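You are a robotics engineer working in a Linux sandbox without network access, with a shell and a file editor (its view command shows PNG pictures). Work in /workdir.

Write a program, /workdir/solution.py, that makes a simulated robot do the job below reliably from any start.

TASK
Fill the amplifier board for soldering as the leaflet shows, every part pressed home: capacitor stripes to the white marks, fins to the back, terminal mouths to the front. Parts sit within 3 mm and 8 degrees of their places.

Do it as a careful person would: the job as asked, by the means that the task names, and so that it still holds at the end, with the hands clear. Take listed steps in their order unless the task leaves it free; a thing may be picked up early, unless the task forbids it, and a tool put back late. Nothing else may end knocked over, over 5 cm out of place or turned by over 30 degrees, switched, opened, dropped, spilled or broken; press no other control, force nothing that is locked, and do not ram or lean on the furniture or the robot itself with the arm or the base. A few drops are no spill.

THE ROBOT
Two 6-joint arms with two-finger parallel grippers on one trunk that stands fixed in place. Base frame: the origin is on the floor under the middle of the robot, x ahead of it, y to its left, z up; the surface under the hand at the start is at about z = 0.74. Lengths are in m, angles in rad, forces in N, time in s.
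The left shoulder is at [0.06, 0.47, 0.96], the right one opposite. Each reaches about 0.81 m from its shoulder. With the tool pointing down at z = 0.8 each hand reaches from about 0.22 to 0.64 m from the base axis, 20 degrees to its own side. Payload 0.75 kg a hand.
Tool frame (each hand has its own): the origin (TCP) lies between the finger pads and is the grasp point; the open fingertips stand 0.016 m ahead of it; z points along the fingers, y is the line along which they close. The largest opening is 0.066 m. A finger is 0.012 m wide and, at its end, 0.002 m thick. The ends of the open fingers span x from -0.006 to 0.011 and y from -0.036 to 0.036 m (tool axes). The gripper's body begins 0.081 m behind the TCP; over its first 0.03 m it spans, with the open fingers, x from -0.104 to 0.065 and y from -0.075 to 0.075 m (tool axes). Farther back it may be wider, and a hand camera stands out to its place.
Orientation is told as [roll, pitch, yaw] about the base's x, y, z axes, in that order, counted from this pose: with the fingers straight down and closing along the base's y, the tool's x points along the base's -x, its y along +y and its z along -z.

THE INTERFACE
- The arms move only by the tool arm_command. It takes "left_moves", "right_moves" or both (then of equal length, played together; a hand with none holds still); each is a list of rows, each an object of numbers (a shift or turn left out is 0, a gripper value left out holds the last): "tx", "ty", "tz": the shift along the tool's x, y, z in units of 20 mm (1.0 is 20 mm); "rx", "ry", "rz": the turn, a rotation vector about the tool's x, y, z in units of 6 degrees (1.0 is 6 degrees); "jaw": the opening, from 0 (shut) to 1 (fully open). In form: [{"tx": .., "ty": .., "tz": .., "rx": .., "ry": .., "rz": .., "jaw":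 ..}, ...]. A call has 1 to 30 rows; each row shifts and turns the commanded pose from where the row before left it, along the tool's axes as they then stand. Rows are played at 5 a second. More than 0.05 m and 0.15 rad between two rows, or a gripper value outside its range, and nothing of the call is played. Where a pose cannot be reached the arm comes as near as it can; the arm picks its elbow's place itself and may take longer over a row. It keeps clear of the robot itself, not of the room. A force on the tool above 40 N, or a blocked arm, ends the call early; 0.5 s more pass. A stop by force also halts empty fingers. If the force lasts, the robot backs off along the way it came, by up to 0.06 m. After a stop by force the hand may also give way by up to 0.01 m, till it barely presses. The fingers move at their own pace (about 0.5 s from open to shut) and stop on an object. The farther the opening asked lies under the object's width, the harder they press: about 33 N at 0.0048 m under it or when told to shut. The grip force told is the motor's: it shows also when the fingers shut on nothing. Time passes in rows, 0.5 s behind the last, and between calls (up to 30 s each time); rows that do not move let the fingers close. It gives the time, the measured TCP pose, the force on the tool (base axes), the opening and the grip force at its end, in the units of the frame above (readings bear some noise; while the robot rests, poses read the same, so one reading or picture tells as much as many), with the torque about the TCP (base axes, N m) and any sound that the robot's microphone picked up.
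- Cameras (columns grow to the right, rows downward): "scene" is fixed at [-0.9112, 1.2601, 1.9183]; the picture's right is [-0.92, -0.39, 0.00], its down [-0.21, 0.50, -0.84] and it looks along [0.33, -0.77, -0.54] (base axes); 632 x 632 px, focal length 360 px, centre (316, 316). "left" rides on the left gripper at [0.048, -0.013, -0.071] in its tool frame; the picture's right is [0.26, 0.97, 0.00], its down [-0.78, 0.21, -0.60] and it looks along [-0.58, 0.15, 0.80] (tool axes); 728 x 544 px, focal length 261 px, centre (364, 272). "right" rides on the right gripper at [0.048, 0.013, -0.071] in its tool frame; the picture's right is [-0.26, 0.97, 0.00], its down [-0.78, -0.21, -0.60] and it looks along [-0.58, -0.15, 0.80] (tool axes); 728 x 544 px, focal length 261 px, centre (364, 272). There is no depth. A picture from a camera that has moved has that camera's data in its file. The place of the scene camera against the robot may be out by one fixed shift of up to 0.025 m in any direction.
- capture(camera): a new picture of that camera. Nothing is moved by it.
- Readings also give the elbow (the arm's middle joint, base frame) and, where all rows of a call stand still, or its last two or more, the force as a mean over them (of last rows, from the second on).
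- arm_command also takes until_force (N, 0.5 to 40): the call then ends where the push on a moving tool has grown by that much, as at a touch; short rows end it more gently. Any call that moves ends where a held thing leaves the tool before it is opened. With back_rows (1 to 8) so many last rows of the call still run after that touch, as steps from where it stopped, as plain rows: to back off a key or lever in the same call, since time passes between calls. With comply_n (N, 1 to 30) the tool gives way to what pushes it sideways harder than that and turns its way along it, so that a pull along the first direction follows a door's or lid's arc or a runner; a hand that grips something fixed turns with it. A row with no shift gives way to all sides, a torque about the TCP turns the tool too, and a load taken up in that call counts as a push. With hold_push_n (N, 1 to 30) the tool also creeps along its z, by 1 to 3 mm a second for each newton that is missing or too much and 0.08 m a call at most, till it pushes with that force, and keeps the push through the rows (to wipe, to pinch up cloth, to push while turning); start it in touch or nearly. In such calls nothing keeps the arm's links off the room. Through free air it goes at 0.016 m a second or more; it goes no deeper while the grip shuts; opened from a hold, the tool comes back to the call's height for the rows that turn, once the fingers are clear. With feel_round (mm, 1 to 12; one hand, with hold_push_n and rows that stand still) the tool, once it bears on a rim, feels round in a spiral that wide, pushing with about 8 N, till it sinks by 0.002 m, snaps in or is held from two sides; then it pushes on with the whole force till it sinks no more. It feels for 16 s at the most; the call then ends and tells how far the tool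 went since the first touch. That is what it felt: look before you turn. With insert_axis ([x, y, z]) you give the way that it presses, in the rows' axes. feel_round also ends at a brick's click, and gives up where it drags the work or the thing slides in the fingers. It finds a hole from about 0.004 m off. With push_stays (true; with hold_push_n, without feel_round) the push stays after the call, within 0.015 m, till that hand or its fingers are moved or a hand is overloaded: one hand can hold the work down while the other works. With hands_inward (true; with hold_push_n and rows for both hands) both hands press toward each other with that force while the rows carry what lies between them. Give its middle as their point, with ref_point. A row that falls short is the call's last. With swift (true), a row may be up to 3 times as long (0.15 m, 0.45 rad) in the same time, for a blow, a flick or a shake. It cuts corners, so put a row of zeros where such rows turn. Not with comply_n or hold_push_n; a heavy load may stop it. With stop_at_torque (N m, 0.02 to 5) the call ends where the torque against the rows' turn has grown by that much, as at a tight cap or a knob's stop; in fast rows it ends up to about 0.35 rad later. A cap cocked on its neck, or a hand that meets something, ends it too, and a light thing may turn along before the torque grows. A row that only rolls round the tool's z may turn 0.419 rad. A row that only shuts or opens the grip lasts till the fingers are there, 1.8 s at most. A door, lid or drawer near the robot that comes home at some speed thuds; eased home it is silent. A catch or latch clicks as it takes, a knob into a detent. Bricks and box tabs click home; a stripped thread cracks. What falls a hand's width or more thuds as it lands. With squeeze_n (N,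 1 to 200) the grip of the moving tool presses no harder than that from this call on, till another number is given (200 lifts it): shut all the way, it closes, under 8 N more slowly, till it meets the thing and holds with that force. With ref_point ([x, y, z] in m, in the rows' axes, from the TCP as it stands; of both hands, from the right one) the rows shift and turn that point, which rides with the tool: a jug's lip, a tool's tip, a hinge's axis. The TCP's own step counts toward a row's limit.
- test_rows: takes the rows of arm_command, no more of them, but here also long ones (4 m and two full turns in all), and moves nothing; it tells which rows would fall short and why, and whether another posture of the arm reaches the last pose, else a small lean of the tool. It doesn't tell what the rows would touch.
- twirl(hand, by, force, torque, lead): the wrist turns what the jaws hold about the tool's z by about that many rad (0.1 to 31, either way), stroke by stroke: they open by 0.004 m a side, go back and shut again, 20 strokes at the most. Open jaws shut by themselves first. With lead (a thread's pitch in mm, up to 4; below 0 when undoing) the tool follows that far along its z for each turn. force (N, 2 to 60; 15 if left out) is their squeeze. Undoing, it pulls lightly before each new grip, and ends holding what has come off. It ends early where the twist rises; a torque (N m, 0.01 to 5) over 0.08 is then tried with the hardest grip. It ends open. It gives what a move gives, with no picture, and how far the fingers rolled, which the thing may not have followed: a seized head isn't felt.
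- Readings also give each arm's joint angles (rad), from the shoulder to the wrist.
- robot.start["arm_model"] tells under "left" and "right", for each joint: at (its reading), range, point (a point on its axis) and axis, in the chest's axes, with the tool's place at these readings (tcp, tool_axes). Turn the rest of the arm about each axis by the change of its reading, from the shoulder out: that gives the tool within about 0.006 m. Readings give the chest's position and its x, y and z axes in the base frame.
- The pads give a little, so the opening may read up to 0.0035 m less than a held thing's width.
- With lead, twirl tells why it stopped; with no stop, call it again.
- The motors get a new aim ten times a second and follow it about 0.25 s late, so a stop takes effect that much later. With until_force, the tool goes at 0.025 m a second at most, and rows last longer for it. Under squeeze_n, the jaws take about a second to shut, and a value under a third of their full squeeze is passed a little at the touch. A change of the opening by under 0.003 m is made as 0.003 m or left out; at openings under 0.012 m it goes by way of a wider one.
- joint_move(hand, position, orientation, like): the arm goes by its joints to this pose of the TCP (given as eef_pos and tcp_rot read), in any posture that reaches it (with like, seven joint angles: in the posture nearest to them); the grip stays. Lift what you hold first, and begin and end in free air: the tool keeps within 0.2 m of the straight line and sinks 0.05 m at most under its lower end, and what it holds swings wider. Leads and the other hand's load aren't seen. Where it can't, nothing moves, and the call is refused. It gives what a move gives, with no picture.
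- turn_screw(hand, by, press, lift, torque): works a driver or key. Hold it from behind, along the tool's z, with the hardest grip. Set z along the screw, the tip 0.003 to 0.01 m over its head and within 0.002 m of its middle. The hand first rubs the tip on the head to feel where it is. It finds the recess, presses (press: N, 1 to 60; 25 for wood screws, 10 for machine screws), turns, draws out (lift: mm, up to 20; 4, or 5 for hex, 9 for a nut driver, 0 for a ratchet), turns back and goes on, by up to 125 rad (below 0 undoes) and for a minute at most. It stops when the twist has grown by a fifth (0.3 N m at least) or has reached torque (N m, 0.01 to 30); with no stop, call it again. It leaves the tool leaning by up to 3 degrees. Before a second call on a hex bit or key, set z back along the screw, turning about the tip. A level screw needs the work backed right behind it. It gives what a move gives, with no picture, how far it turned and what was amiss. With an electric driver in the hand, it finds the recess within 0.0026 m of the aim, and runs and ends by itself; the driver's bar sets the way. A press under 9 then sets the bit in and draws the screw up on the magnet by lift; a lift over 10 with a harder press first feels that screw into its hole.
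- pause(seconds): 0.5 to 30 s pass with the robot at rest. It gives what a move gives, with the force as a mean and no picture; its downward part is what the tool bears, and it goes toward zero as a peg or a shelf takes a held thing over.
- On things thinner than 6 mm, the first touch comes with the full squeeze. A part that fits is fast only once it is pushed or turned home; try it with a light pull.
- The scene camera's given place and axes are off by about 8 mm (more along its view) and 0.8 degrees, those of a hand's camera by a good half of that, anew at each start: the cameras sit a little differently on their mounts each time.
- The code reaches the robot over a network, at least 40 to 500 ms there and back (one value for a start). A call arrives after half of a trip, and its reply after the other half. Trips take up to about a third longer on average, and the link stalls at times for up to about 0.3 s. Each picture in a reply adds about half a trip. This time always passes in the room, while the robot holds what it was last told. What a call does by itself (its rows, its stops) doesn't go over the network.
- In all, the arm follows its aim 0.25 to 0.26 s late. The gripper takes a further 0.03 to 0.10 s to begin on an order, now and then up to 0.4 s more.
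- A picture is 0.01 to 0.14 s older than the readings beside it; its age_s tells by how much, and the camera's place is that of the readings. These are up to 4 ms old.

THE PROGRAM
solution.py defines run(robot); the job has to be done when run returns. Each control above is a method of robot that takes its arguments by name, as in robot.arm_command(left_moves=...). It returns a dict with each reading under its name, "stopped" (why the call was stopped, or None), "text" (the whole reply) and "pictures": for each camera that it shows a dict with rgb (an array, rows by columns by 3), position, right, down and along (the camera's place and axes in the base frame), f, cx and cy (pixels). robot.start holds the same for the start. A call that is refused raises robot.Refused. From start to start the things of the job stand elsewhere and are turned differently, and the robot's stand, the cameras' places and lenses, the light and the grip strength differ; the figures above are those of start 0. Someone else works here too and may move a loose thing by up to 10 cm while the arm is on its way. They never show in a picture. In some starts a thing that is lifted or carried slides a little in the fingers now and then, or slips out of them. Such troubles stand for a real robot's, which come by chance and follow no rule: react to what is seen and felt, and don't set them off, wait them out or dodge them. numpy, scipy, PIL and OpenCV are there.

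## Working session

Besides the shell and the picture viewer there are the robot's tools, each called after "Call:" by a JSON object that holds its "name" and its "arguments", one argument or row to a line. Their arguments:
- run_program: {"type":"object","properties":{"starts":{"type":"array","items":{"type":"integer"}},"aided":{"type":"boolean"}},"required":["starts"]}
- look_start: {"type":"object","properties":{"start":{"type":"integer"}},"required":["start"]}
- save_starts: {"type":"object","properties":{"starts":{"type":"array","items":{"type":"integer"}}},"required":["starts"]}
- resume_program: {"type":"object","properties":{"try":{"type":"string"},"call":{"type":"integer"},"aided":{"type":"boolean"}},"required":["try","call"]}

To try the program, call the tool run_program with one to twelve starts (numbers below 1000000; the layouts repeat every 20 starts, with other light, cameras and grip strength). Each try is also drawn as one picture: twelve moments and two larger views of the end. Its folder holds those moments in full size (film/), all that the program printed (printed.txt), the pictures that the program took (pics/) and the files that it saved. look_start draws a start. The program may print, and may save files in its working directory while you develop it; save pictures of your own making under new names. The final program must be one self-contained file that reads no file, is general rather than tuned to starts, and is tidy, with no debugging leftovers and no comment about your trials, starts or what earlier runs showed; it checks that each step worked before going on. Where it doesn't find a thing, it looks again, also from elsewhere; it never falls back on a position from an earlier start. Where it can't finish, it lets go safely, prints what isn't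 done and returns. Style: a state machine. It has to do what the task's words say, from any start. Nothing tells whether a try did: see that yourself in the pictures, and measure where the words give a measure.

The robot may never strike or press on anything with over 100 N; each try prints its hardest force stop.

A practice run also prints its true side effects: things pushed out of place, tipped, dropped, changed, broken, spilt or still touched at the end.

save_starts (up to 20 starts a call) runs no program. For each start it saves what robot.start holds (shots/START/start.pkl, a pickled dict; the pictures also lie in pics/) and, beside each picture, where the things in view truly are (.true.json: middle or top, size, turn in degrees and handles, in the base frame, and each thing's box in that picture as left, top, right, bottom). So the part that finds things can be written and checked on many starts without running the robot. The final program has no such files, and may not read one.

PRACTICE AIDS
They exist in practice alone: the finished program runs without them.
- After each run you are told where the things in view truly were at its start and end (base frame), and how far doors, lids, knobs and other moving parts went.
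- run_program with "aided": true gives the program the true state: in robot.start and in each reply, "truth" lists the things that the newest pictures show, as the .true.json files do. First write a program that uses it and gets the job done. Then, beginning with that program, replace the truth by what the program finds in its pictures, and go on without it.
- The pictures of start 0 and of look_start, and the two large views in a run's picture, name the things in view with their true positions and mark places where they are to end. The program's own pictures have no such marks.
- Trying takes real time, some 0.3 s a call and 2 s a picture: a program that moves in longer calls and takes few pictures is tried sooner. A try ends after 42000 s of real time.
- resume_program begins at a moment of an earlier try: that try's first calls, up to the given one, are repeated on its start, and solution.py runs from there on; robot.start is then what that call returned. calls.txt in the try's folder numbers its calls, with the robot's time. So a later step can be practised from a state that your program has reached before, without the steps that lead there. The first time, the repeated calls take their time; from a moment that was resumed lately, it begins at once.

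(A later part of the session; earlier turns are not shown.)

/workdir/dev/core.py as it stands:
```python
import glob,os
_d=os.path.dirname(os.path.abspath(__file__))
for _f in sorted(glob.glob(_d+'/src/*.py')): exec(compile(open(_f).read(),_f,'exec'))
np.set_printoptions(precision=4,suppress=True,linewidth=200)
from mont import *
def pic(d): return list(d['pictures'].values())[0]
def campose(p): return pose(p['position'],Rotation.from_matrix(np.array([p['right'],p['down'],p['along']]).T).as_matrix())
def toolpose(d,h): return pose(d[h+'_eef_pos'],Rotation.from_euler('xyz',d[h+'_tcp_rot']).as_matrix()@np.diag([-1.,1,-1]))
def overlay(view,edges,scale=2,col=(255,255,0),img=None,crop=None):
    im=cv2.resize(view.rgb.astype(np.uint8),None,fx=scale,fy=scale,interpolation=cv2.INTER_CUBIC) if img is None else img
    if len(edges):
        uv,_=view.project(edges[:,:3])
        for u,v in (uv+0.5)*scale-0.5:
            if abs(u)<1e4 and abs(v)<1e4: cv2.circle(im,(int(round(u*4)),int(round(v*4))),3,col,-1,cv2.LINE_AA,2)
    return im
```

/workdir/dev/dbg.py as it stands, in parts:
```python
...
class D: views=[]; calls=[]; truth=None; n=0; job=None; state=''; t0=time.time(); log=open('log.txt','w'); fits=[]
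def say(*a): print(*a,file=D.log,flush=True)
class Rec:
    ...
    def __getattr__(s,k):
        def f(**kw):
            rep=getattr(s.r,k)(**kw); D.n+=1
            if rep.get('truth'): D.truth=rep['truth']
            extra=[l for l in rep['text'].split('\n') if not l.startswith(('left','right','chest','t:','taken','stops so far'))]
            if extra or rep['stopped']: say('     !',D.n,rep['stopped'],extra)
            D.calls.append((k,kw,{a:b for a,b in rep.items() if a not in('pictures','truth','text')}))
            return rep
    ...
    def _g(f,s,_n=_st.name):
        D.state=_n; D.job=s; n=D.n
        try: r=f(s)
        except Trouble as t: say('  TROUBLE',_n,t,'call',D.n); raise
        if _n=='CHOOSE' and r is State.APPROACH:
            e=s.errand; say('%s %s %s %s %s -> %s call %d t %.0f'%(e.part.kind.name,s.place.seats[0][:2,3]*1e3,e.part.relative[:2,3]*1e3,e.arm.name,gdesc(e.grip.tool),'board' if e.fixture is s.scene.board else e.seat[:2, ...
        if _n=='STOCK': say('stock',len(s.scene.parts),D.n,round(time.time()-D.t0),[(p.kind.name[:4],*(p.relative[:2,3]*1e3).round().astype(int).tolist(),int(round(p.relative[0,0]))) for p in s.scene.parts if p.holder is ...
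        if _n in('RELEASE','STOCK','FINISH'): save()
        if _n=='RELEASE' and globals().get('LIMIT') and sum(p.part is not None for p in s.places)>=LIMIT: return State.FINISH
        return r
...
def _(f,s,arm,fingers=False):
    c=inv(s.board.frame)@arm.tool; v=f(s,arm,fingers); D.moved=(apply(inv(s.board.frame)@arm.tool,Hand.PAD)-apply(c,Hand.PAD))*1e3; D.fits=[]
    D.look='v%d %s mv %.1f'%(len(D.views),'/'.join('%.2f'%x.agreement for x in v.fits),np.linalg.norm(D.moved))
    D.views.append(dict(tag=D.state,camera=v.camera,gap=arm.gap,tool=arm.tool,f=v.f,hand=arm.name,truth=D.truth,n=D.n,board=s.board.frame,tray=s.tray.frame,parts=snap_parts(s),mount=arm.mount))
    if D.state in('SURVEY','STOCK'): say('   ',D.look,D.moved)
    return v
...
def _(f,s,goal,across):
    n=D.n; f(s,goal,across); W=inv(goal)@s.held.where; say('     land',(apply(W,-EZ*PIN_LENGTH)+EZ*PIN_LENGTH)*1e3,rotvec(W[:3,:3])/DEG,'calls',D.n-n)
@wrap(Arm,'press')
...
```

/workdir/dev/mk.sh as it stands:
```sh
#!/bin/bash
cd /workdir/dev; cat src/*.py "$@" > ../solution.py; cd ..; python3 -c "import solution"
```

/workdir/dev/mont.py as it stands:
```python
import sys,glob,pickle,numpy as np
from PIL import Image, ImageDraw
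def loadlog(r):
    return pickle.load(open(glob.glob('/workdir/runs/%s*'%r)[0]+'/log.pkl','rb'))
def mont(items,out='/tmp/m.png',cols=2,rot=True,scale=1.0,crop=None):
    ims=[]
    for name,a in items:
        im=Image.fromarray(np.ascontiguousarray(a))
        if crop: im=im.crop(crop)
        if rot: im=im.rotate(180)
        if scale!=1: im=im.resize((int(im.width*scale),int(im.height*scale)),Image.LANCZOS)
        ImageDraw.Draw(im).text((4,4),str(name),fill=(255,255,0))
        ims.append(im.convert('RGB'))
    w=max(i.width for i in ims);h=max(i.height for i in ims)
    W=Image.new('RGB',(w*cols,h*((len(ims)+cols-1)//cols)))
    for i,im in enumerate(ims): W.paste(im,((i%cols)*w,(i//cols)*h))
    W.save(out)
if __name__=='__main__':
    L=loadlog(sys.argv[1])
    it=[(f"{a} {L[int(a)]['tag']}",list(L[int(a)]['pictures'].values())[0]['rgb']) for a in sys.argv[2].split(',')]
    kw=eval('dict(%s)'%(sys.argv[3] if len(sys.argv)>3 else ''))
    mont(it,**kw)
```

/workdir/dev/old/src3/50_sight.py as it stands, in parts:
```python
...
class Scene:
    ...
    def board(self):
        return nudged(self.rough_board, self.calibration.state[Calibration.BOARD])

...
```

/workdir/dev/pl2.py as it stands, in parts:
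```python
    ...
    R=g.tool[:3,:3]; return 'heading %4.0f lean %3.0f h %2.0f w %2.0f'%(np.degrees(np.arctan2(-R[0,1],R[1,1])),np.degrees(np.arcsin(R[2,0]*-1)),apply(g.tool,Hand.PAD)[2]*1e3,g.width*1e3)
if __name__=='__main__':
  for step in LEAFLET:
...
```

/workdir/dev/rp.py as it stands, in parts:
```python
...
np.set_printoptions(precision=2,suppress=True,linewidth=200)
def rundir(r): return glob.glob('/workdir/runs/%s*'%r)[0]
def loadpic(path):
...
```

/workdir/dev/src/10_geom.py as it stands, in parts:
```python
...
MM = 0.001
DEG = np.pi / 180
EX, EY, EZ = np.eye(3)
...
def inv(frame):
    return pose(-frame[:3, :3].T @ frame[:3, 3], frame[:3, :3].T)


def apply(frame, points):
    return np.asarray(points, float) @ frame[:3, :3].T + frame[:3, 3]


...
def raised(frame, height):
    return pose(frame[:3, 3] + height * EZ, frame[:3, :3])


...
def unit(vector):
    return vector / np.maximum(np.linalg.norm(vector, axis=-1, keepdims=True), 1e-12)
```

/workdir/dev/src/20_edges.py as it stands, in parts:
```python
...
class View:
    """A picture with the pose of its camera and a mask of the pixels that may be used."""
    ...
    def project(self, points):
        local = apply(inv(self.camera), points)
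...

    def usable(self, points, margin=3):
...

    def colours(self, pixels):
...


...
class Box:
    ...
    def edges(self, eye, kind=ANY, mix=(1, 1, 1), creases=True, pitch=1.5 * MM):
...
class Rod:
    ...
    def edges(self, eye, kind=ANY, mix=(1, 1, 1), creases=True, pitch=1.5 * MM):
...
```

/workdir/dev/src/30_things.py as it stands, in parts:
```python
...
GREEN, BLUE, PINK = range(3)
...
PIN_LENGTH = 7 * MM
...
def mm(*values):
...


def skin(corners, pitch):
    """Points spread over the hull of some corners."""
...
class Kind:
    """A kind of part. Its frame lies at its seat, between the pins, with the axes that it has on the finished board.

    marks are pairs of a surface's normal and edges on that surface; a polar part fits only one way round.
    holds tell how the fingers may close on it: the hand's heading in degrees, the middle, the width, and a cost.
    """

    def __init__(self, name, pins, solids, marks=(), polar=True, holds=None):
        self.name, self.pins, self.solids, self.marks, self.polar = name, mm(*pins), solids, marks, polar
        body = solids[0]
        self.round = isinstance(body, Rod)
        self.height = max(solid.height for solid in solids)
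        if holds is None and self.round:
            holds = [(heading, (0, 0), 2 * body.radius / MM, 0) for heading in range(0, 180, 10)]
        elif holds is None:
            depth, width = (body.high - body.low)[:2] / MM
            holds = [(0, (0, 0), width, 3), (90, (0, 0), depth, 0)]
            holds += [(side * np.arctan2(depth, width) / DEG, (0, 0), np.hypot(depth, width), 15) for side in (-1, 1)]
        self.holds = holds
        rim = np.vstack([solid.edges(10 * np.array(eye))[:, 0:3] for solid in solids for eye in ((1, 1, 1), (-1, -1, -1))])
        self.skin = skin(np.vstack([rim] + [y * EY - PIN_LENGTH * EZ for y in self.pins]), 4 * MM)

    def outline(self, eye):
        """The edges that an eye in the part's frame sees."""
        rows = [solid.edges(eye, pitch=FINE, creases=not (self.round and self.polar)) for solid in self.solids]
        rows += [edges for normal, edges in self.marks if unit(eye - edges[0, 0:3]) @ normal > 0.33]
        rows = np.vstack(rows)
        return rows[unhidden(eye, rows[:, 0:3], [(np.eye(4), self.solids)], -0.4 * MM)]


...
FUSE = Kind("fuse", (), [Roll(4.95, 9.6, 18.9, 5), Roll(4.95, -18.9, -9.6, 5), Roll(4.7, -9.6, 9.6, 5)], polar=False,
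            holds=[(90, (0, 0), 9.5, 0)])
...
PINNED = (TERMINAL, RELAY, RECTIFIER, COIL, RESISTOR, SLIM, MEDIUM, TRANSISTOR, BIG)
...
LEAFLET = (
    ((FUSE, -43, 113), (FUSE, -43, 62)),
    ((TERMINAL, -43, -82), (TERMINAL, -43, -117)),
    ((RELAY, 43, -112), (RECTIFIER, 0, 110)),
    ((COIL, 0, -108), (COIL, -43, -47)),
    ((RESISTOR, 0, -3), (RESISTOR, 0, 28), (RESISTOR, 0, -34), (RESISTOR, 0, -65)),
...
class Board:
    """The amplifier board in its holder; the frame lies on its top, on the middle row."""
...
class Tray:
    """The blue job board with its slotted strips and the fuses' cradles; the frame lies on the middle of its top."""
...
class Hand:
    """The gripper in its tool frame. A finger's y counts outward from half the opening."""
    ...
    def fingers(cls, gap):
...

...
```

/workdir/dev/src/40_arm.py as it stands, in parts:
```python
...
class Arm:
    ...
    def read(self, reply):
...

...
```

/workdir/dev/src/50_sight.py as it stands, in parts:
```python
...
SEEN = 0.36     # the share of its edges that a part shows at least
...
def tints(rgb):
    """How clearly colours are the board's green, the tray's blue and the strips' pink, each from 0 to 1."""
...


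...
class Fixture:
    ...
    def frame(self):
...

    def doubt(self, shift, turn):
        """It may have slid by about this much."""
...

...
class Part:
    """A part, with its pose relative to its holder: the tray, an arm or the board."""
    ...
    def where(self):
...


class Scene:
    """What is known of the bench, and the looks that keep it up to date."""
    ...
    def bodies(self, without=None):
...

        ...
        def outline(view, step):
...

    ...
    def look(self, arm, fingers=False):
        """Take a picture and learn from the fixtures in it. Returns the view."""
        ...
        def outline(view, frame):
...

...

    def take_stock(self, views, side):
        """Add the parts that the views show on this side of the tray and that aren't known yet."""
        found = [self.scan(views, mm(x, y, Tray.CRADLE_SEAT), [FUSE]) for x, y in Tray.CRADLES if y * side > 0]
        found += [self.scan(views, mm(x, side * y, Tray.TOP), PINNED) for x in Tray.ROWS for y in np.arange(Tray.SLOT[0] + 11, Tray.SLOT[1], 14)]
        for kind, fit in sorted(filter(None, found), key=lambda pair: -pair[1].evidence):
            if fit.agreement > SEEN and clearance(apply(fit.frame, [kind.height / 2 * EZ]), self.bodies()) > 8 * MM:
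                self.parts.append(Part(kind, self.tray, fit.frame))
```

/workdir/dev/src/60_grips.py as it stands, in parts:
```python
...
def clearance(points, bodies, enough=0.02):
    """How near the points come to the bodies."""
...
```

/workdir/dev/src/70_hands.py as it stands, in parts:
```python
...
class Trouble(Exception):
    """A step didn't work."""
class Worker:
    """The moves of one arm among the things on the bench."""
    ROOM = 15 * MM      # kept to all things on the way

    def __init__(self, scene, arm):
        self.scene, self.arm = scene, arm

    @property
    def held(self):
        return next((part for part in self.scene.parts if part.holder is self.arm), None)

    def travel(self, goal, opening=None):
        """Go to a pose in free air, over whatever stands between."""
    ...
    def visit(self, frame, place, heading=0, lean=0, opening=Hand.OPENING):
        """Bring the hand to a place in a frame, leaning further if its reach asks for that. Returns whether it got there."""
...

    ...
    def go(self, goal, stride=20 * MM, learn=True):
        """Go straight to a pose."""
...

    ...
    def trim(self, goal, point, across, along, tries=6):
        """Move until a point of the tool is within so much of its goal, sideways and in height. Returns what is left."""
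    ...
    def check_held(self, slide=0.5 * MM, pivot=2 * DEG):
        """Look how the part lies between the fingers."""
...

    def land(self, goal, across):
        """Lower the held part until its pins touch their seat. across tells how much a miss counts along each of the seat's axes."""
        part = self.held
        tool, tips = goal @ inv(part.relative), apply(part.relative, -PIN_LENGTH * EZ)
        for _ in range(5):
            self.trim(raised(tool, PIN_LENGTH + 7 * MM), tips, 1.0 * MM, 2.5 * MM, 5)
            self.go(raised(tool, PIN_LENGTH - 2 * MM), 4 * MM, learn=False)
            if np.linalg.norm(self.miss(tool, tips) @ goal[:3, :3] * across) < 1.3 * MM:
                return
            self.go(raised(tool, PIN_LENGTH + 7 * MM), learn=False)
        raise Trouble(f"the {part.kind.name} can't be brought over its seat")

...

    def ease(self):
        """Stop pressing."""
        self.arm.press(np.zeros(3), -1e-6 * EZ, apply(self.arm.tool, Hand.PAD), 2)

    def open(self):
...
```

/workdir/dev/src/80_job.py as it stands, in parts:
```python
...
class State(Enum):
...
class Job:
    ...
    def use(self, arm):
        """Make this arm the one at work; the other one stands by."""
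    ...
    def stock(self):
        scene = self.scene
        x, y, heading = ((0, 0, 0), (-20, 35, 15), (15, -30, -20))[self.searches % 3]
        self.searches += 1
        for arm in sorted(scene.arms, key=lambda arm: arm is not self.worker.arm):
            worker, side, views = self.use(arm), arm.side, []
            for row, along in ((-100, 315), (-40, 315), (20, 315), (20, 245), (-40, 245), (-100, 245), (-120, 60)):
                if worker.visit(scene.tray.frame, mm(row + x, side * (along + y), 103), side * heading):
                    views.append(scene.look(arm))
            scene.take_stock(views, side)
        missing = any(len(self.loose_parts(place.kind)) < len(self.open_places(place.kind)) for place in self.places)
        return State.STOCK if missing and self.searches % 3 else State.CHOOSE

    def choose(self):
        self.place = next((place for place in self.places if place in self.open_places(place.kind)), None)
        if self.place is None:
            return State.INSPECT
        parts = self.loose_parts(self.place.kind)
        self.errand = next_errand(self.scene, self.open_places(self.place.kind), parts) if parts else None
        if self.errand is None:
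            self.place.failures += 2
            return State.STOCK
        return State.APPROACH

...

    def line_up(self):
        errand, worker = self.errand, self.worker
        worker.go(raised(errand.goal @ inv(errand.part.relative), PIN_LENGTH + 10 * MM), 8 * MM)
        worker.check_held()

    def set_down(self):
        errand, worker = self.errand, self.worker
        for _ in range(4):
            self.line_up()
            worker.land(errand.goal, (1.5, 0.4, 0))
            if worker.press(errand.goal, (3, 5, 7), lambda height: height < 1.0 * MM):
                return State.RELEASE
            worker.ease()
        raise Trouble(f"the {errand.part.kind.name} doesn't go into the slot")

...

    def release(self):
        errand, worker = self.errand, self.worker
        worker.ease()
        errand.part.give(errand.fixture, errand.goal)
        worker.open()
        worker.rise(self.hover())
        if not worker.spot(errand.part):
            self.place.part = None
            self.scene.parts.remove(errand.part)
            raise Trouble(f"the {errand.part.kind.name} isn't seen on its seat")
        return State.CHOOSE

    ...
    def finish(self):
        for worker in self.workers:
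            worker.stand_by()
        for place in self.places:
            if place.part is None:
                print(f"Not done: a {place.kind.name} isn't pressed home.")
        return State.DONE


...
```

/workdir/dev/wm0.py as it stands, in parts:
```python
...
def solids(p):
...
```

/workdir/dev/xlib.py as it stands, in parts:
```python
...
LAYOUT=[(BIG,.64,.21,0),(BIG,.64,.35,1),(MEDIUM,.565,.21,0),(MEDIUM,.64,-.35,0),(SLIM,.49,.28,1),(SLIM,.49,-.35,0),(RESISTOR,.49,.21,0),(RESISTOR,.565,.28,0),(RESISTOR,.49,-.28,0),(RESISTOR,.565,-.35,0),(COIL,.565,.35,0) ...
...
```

View /workdir/runs/020_start2/film.png

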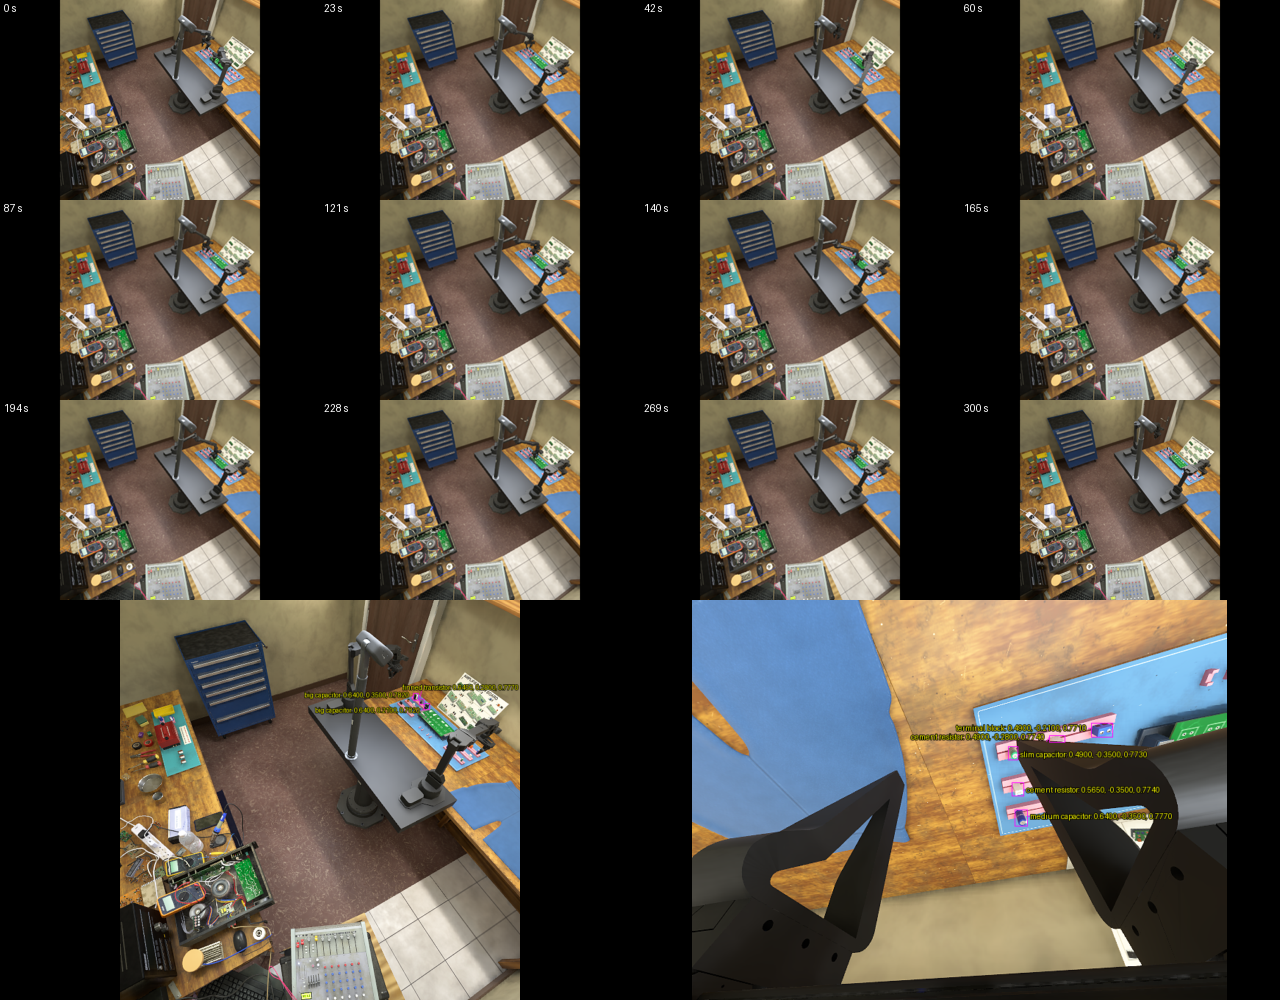

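```bash
cd /workdir/dev && cat > xv.py <<'E'
from core import *
import sys,glob,pickle
KINDS={k.name:k for k in(FUSE,)+PINNED}
def rundir(r): return glob.glob('/workdir/runs/%s*'%r)[0]
def loadx(r):
    V,C=pickle.load(open(rundir(r)+'/x.pkl','rb'))
    for v in V: v['path']=rundir(r)+'/pics/%03d_%s.png'%(v['n'],v['hand'])
    return V,C
def rgb(d): return np.array(Image.open(d['path']).convert('RGB'))
def mkview(d): return View(dict(rgb=rgb(d),f=d['f'],cx=364,cy=272),d['camera'])
def zoom(d,P=None,half=60,s=3.5,ov=True,g=0.7,board=False):
    v=mkview(d); P=apply(d['tool'],mm(0,0,15)) if P is None else P
    u,w=v.project(np.array(P))[0]; M=np.array([[-s,0,s*u+half*s],[0,-s,s*w+half*s]]); n=int(2*half*s)
    im=((cv2.warpAffine(rgb(d),M,(n,n),flags=cv2.INTER_CUBIC)/255)**g*255).astype(np.uint8)
    def dots(Q,c):
        for p in v.project(Q)[0]@M[:,:2].T+M[:,2]:
            if np.abs(p).max()<1e4: cv2.circle(im,(int(p[0]*4),int(p[1]*4)),4,c,-1,cv2.LINE_AA,2)
    if ov:
        for name,F,held in d['parts']:
            if np.linalg.norm(F[:3,3]-P)>0.07: continue
            k=KINDS[name]; dots(apply(F,k.outline(apply(inv(F),v.camera[:3,3]))[::3,:3]),(255,255,0))
            dots(apply(F,np.array([[0,y,-PIN_LENGTH] for y in k.pins]).reshape(-1,3)),(255,0,0))
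    if board:
        for b in Board.solids[3:]: dots(apply(d['board'],b.edges(apply(inv(d['board']),v.camera[:3,3]))[:,:3]),(0,255,255))
    return im
if __name__=='__main__':
    V,_=loadx(sys.argv[1]); sel=eval(sys.argv[2]) if len(sys.argv)>2 else range(len(V)); kw=eval('dict(%s)'%(sys.argv[3] if len(sys.argv)>3 else ''))
    cols=kw.pop('cols',4); mont([('%d %s'%(i,V[i]['tag']),zoom(V[i],**kw)) for i in sel],cols=cols,rot=False)
E
python3 xv.py 020 "[29,30,34,35,37,41]" "half=100,s=2.6,ov=False,cols=3"
```

```text
Traceback (most recent call last):
  File "/workdir/dev/xv.py", line 28, in <module>
    cols=kw.pop('cols',4); mont([('%d %s'%(i,V[i]['tag']),zoom(V[i],**kw)) for i in sel],cols=cols,rot=False)
                                                          ~~~~^^^^^^^^^^^
  File "/workdir/dev/xv.py", line 12, in zoom
    v=mkview(d); P=apply(d['tool'],mm(0,0,15)) if P is None else P
  File "/workdir/dev/xv.py", line 10, in mkview
    def mkview(d): return View(dict(rgb=rgb(d),f=d['f'],cx=364,cy=272),d['camera'])
                                        ~~~^^^
  File "/workdir/dev/xv.py", line 9, in rgb
    def rgb(d): return np.array(Image.open(d['path']).convert('RGB'))
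                                ~~~~~~~~~~^^^^^^^^^^^
FileNotFoundError: [Errno 2] No such file or directory: '/workdir/runs/020_start2/pics/076_left.png'
```

```bash
cd /workdir/dev && ls ../runs/020_start2/pics | grep png | tr '\n' ' '; python3 -c "
from xv import *
V,C=loadx('020'); print([v['n'] for v in V]); print([i+1 for i,c in enumerate(C) if c[0]=='capture'])"; head -12 ../runs/020_start2/calls.txt; du -sh ../runs; df -h /workdir | tail -1
```

```text
000_left.png 000_right.png 000_scene.png 003_left.png 006_left.png 008_left.png 010_left.png 013_left.png 015_left.png 018_left.png 022_right.png 024_right.png 027_right.png 029_right.png 031_right.png 034_right.png 037_right.png 039_right.png 041_right.png 044_right.png 046_right.png 048_right.png 051_right.png 053_right.png 057_left.png 059_left.png 062_left.png 064_left.png 066_left.png 069_left.png 071_left.png 074_left.png 086_left.png 089_left.png 091_left.png 102_left.png 105_left.png 116_left.png 118_left.png 120_left.png 146_left.png 165_left.png 192_left.png 209_left.png 211_left.png 229_left.png 249_left.png 266_left.png [5, 7, 9, 11, 13, 15, 20, 22, 24, 26, 28, 30, 32, 34, 36, 38, 40, 42, 44, 47, 49, 51, 53, 55, 57, 59, 61, 72, 74, 76, 86, 88, 98, 100, 102, 125, 143, 168, 183, 185, 202, 221, 237]
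[3, 5, 7, 9, 11, 13, 15, 18, 20, 22, 24, 26, 28, 30, 32, 34, 36, 38, 40, 42, 44, 47, 49, 51, 53, 55, 57, 59, 61, 72, 74, 76, 86, 88, 98, 100, 102, 125, 143, 168, 183, 185, 202, 221, 237]
1 2.8 s arm_command
2 4.8 s arm_command
3 4.8 s capture
4 8.1 s arm_command
5 8.1 s capture
6 10.1 s arm_command
7 10.2 s capture
8 12.2 s arm_command
9 12.2 s capture
10 14.2 s arm_command
11 14.3 s capture
12 17.1 s arm_command
1.3G	../runs
/dev/vda        252G  2.8G   79G   4% /
```

```bash
cd /workdir/dev && python3 - <<'E'
s=open('xv.py').read()
s=s.replace("""    for v in V: v['path']=rundir(r)+'/pics/%03d_%s.png'%(v['n'],v['hand'])
""","""    P=sorted((p for p in glob.glob(rundir(r)+'/pics/*.png') if '/000_' not in p),key=lambda p:int(p.split('/')[-1].split('_')[0]))
    caps=[i+1 for i,c in enumerate(C) if c[0]=='capture']
    for v in V: v['path']=P[caps.index(v['n'])]
""")
open('xv.py','w').write(s)
E
python3 xv.py 020 "[29,30,34,35,37,41]" "half=100,s=2.6,ov=False,cols=3"
```

```text
(no output)
```

View /tmp/m.png

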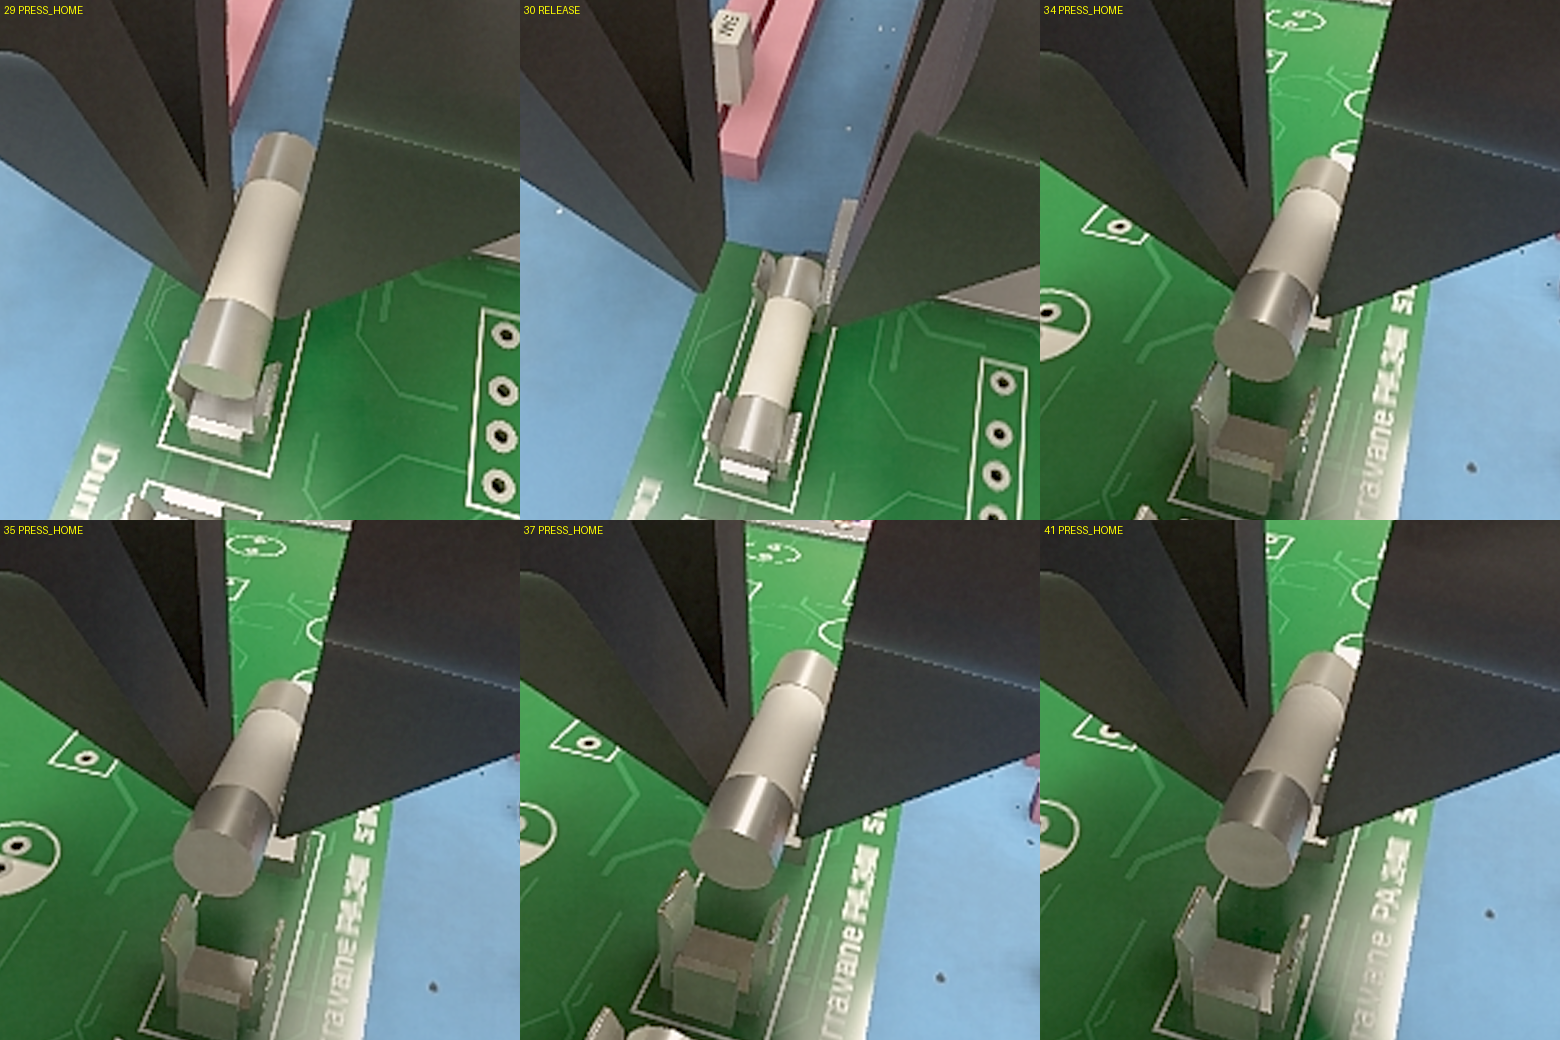

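```bash
cd /workdir/runs && for d in 018_start10* 017* 020*; do echo $d $(stat -c %y $d/pics/000_left.png $d/printed.txt $d/film.png | cut -c12-19); done; python3 - <<'E'
import pickle,numpy as np
V,C=pickle.load(open('/workdir/runs/020_start2/x.pkl','rb'))
E
grep -m1 stock 020_start2/log.txt
```

```text
018_start100 00:00:00 07:20:04 00:00:00
018_start101 00:00:00 07:20:04 00:00:00
018_start102 00:00:00 07:20:45 00:00:00
018_start103 00:00:00 07:20:04 00:00:00
018_start104 00:00:00 07:20:37 00:00:00
018_start105 00:00:00 07:20:03 00:00:00
018_start106 00:00:00 07:20:43 00:00:00
018_start107 00:00:00 07:20:44 00:00:00
017_start2 00:00:00 06:41:52 00:00:00
017_start3 00:00:00 06:43:01 00:00:00
020_start2 00:00:00 08:19:14 00:00:00
stock 21 59 123 [('tran', 76, -210, 1), ('medi', 75, -350, 1), ('rela', 76, -280, -1), ('slim', -75, -350, 1), ('term', 0, -280, -1), ('term', -75, -210, 1), ('coil', 0, -210, 1), ('resi', -75, -280, 1), ('resi', 0, -350, 1), ('fuse', -106, -45, 1), ('tran', -2, -303, -1), ('big ', 75, 350, -1), ('big ', 75, 210, 1), ('medi', 0, 210, 1), ('tran', 76, 280, 1), ('slim', -75, 280, -1), ('resi', 0, 280, 1), ('rect', -75, 350, 1), ('coil', 0, 350, 1), ('resi', -75, 210, 1), ('fuse', -106, 45, 1)]
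```

```bash
cd /workdir/dev && cat > rs.py <<'E'
from xv import *
import time
exec(open('xlib.py').read().split('class Rec')[0])
TRUE=[(k,np.array([x-.565,y]),f) for k,x,y,f in LAYOUT]
class Fake:
    start=pickle.load(open('../shots/2/start.pkl','rb')); Refused=Exception
def masked(d):
    view=mkview(d); mask=np.zeros(view.free.shape,np.uint8)
    for finger in Hand.fingers(d['gap']):
        cv2.fillConvexPoly(mask,cv2.convexHull(np.clip(view.project(apply(d['tool'],finger))[0],-3000,3000).astype(np.int32)),1)
    view.free=cv2.dilate(mask,np.ones((7,7),np.uint8))==0; return view
def scene_at(d,parts=True):
    sc=Scene(Fake()); sc.tray.rough=d['tray']; sc.board.rough=d['board']
    if parts: sc.parts=[Part(KINDS[n],sc.tray,F) for n,F,h in d['parts']]
    return sc
def pink(views,kind,frame):
    pts=apply(frame,(kind.skin[kind.skin[:,2]>1*MM]-kind.height/2*EZ)*0.7+kind.height/2*EZ); out=[]
    for v in views:
        u=v.usable(pts)
        if u.mean()>0.7: out.append(tints(v.colours(v.project(pts[u])[0]))[PINK].mean())
    return np.round(out,2)
if __name__=='__main__':
  for r in sys.argv[1:]:
    V,_=loadx(r); S=[v for v in V if v['tag']=='STOCK'][:14]; sc=scene_at(S[-1],False); fits={}
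    scan=sc.scan
    def rec(*a):
        p=scan(*a)
        if p: fits[tuple(p[1].frame[:3,3].round(6))]=p[1]
        return p
    sc.scan=rec; t=time.time(); out=[]
    for side in (-1,1):
        views=[masked(d) for d in S if (d['hand']=='left')==(side>0)]; n=len(sc.parts); sc.take_stock(views,side)
        for p in sc.parts[n:]:
            k,xy,f=min(TRUE,key=lambda t:np.linalg.norm(t[1]-p.relative[:2,3])); ok=k is p.kind and (not k.polar or (p.relative[0,0]<0)==bool(f)); F=fits[tuple(p.where[:3,3].round(6))]
            out.append('%s%s %.2f/%d/p%.2f'%('' if ok else 'WRONG ',p.kind.name[:4],F.agreement,F.evidence,pink(views,p.kind,p.where).mean()))
    print(r,len(sc.parts),round(time.time()-t),', '.join(out))
E
python3 rs.py 020
```

```text
020 21 19 tran 0.63/118/p0.23, medi 0.67/96/p0.06, rela 0.66/95/p0.00, slim 0.65/92/p0.00, term 0.55/82/p0.00, term 0.51/77/p0.00, coil 0.61/70/p0.06, resi 0.57/57/p0.00, resi 0.55/50/p0.01, fuse 0.64/29/p0.00, WRONG tran 0.40/27/p0.86, big  0.79/213/p0.14, big  0.77/212/p0.08, medi 0.71/156/p0.19, tran 0.58/113/p0.34, slim 0.71/101/p0.00, resi 0.67/83/p0.05, rect 0.58/82/p0.57, coil 0.65/69/p0.07, resi 0.65/66/p0.14, fuse 0.68/33/p0.01
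```

```bash
cd /workdir/dev && cat > ed.py <<'E'
def sub(f,a,b):
    f='/workdir/dev/'+(f if '.' in f else [x for x in __import__('glob').glob('src/%s*'%f,root_dir='/workdir/dev')][0]); s=open(f).read(); assert s.count(a)==1,(f,a,s.count(a)); open(f,'w').write(s.replace(a,b))
def between(f,a,b,new):
    f='/workdir/dev/'+(f if '.' in f else [x for x in __import__('glob').glob('src/%s*'%f,root_dir='/workdir/dev')][0]); s=open(f).read(); assert s.count(a)==1,(f,a,s.count(a)); i=s.index(a); j=s.index(b,i) if b else len(s); open(f,'w').write(s[:i]+new+s[j:])
E
python3 - <<'E'
from ed import *
sub('30','''        self.holds = holds
''','''        self.holds = holds
        self.feet, self.depth = (np.outer(self.pins, EY) - PIN_LENGTH * EZ, PIN_LENGTH) if pins else (mm((0, 15, 0), (0, -15, 0)), 3.5 * MM)
''')
sub('30','[y * EY - PIN_LENGTH * EZ for y in self.pins]','[self.feet]')
sub('30','''    holds tell how''','''    feet are the points that touch first; from there it has depth to go.
    holds tell how''')
between('50','    def take_stock(self, views, side):',None,'''    def find_parts(self, views, side):
        """The kinds and fits of what the views seem to show on this side of the tray."""
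        found = [self.scan(views, mm(x, y, Tray.CRADLE_SEAT), [FUSE]) for x, y in Tray.CRADLES if y * side > 0]
        found += [self.scan(views, mm(x, side * y, Tray.TOP), PINNED) for x in Tray.ROWS for y in np.arange(Tray.SLOT[0] + 11, Tray.SLOT[1], 14)]
        return list(filter(None, found))

    def lacking(self, kind):
        return sum(place[0] is kind for step in LEAFLET for place in step) - sum(part.kind is kind for part in self.parts)

    def take_stock(self, found):
        """Add the parts that aren't known yet; one that the leaflet doesn't ask for has to show more clearly."""
        for kind, fit in sorted(found, key=lambda pair: -pair[1].evidence):
            clear = fit.agreement > (SEEN if self.lacking(kind) > 0 else SEEN + 0.2)
            if clear and clearance(apply(fit.frame, kind.skin), self.bodies()) > 0:
                self.parts.append(Part(kind, self.tray, fit.frame))
''')
between('80','        for arm in sorted(scene.arms, key','    def choose','''        found = []
        for arm in sorted(scene.arms, key=lambda arm: arm is not self.worker.arm):
            worker, side, views = self.use(arm), arm.side, []
            for row, along in ((-100, 315), (-40, 315), (20, 315), (20, 245), (-40, 245), (-100, 245), (-120, 60)):
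                if worker.visit(scene.tray.frame, mm(row + x, side * (along + y), 103), side * heading):
                    views.append(scene.look(arm))
            found += scene.find_parts(views, side)
        scene.take_stock(found)
        missing = any(scene.lacking(place.kind) > 0 for place in self.places)
        return State.STOCK if missing and self.searches % 3 else State.CHOOSE

''')
between('70','    def land(self','    def ease','''    def astray(self, goal, leeway):
        """How far the held part's feet are beside their seat, as a share of the leeway along the seat's x and y."""
        feet = self.held.kind.feet
        return np.linalg.norm((apply(inv(goal) @ self.held.where, feet) - feet).mean(0)[:2] / leeway)

    def land(self, goal, leeway):
        """Lower the held part until its feet touch their seat."""
        part = self.held
        tool, feet, depth = goal @ inv(part.relative), apply(part.relative, part.kind.feet.mean(0)), part.kind.depth
        for _ in range(6):
            self.trim(raised(tool, depth + 7 * MM), feet, 1.0 * MM, 2.5 * MM, 5)
            self.go(raised(tool, depth - 2 * MM), 4 * MM, learn=False)
            if self.astray(goal, leeway) < 1:
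                return
            self.go(raised(tool, depth + 7 * MM), learn=False)
        raise Trouble(f"the {part.kind.name} can't be brought over its seat")

    def press(self, goal, leeway, forces, done):
        """Press the landed part down ever harder, keeping it upright, until done(height over its seat) holds. Returns whether it did."""
        arm, part = self.arm, self.held
        tool = goal @ inv(part.relative)
        ahead = unit(np.cross(tool[:3, 1], EZ))     # the part can swing about the closing line, so the hand has to stay over it this way
        rest = apply(tool, Hand.PAD)
        feet = apply(goal, part.kind.feet) - rest
        overhang, tall = np.clip(0, min(feet @ ahead), max(feet @ ahead)), -feet[0, 2]
        bias, forces, waits = 0.0, list(forces), 3
        pad = apply(arm.tool, Hand.PAD)
        while forces:
            drift, height = (pad - rest) @ ahead, pad[2] - rest[2]
            bias = np.clip(bias - 700 * np.sign(drift) * max(abs(drift) - 0.5 * MM, 0), -3, 3)
            brace = np.sign(overhang) * max(forces[0] * abs(overhang) - self.GRIP_MOMENT, 0) / tall
            if not arm.press(-1.2 * drift * ahead - np.clip(height, 0, 2 * MM) * EZ, (brace + bias) * ahead - forces[0] * EZ, pad, 2):
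                return False
            pad = apply(arm.tool, Hand.PAD)
            drift, height = (pad - rest) @ ahead, pad[2] - rest[2]
            if done(height):
                return True
            stuck = height > 0.7 * part.kind.depth and (forces[0] > 18 or self.astray(goal, leeway) > 1.3)
            if stuck or abs(drift) > 4 * MM or arm.force[2] > 34:
                return False
            if abs(drift) > 1.5 * MM and waits:
                waits -= 1
            else:
                forces.pop(0)
        return False

''')
sub('70','''    ROOM = 15 * MM      # kept to all things on the way
''','''    ROOM = 15 * MM          # kept to all things on the way
    GRIP_MOMENT = 0.04      # N m that a part bears without swinging between the fingers
''')
between('80','    def line_up','    def release','''    def put(self, leeway, forces, done):
        """Land the part on its seat and press it, anew from above where that doesn't work."""
        errand, worker = self.errand, self.worker
        for _ in range(4):
            worker.go(raised(errand.goal @ inv(errand.part.relative), errand.part.kind.depth + 12 * MM), 8 * MM)
            worker.check_held()
            worker.land(errand.goal, leeway)
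            worked = worker.press(errand.goal, leeway, forces, done)
            worker.ease()
            self.scene.board.doubt(1 * MM, 0.3 * DEG)
            if worked:
                return
        raise Trouble(f"the {errand.part.kind.name} doesn't go in")

    def set_down(self):
        self.put(mm(0.9, 3), (3, 5, 7), lambda height: height < 1.0 * MM)
        return State.RELEASE

    def press_home(self):
        arm = self.errand.arm
        arm.sounds = ""
        self.put(mm(1.5, 0.7) if self.place.kind is FUSE else mm(1.3, 1.3), (5, 10, 14, 18, 22, 25, 28, 31), lambda height: "snap" in arm.sounds)
        self.place.part = self.errand.part
        return State.RELEASE

''')
sub('80','''        worker.ease()
        errand.part.give''','''        errand.part.give''')
sub('dbg.py','(apply(W,-EZ*PIN_LENGTH)+EZ*PIN_LENGTH)*1e3','(apply(W,s.held.kind.feet)-s.held.kind.feet).mean(0)*1e3')
sub('dbg.py',"if extra or rep['stopped']: say('     !',D.n,rep['stopped'],extra)","if extra and extra!=['heard: snap']: say('     !',D.n,extra)")
sub('dbg.py',"if D.state in('SURVEY','STOCK'): say('   ',D.look,D.moved)","if D.state in('SURVEY','STOCK') and (np.linalg.norm(D.moved)>3 or v.fits[-1].agreement<.5): say('   ',D.look,D.moved)")
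sub('dbg.py',"[(p.kind.name[:4],*(p.relative[:2,3]*1e3).round().astype(int).tolist(),int(round(p.relative[0,0]))) for p in s.scene.parts if p.holder is s.scene.tray]","' '.join('%s%.0f,%.0f%s'%(p.kind.name[:4],*(p.relative[:2,3]*1e3),'f'*int(p.relative[0,0]<0)) for p in s.scene.parts if p.holder is s.scene.tray)")
sub('80','''        for place in self.places:
            if place.part is None:
                print(f"Not done: a {place.kind.name} isn't pressed home.")
''','''        left = [place.kind.name for place in self.places if place.part is None]
        print(f"Not pressed home: {', '.join(left)}." if left else "All parts are pressed home.")
''')
E
./mk.sh dbg.py; echo ok
```

```text
ok
```

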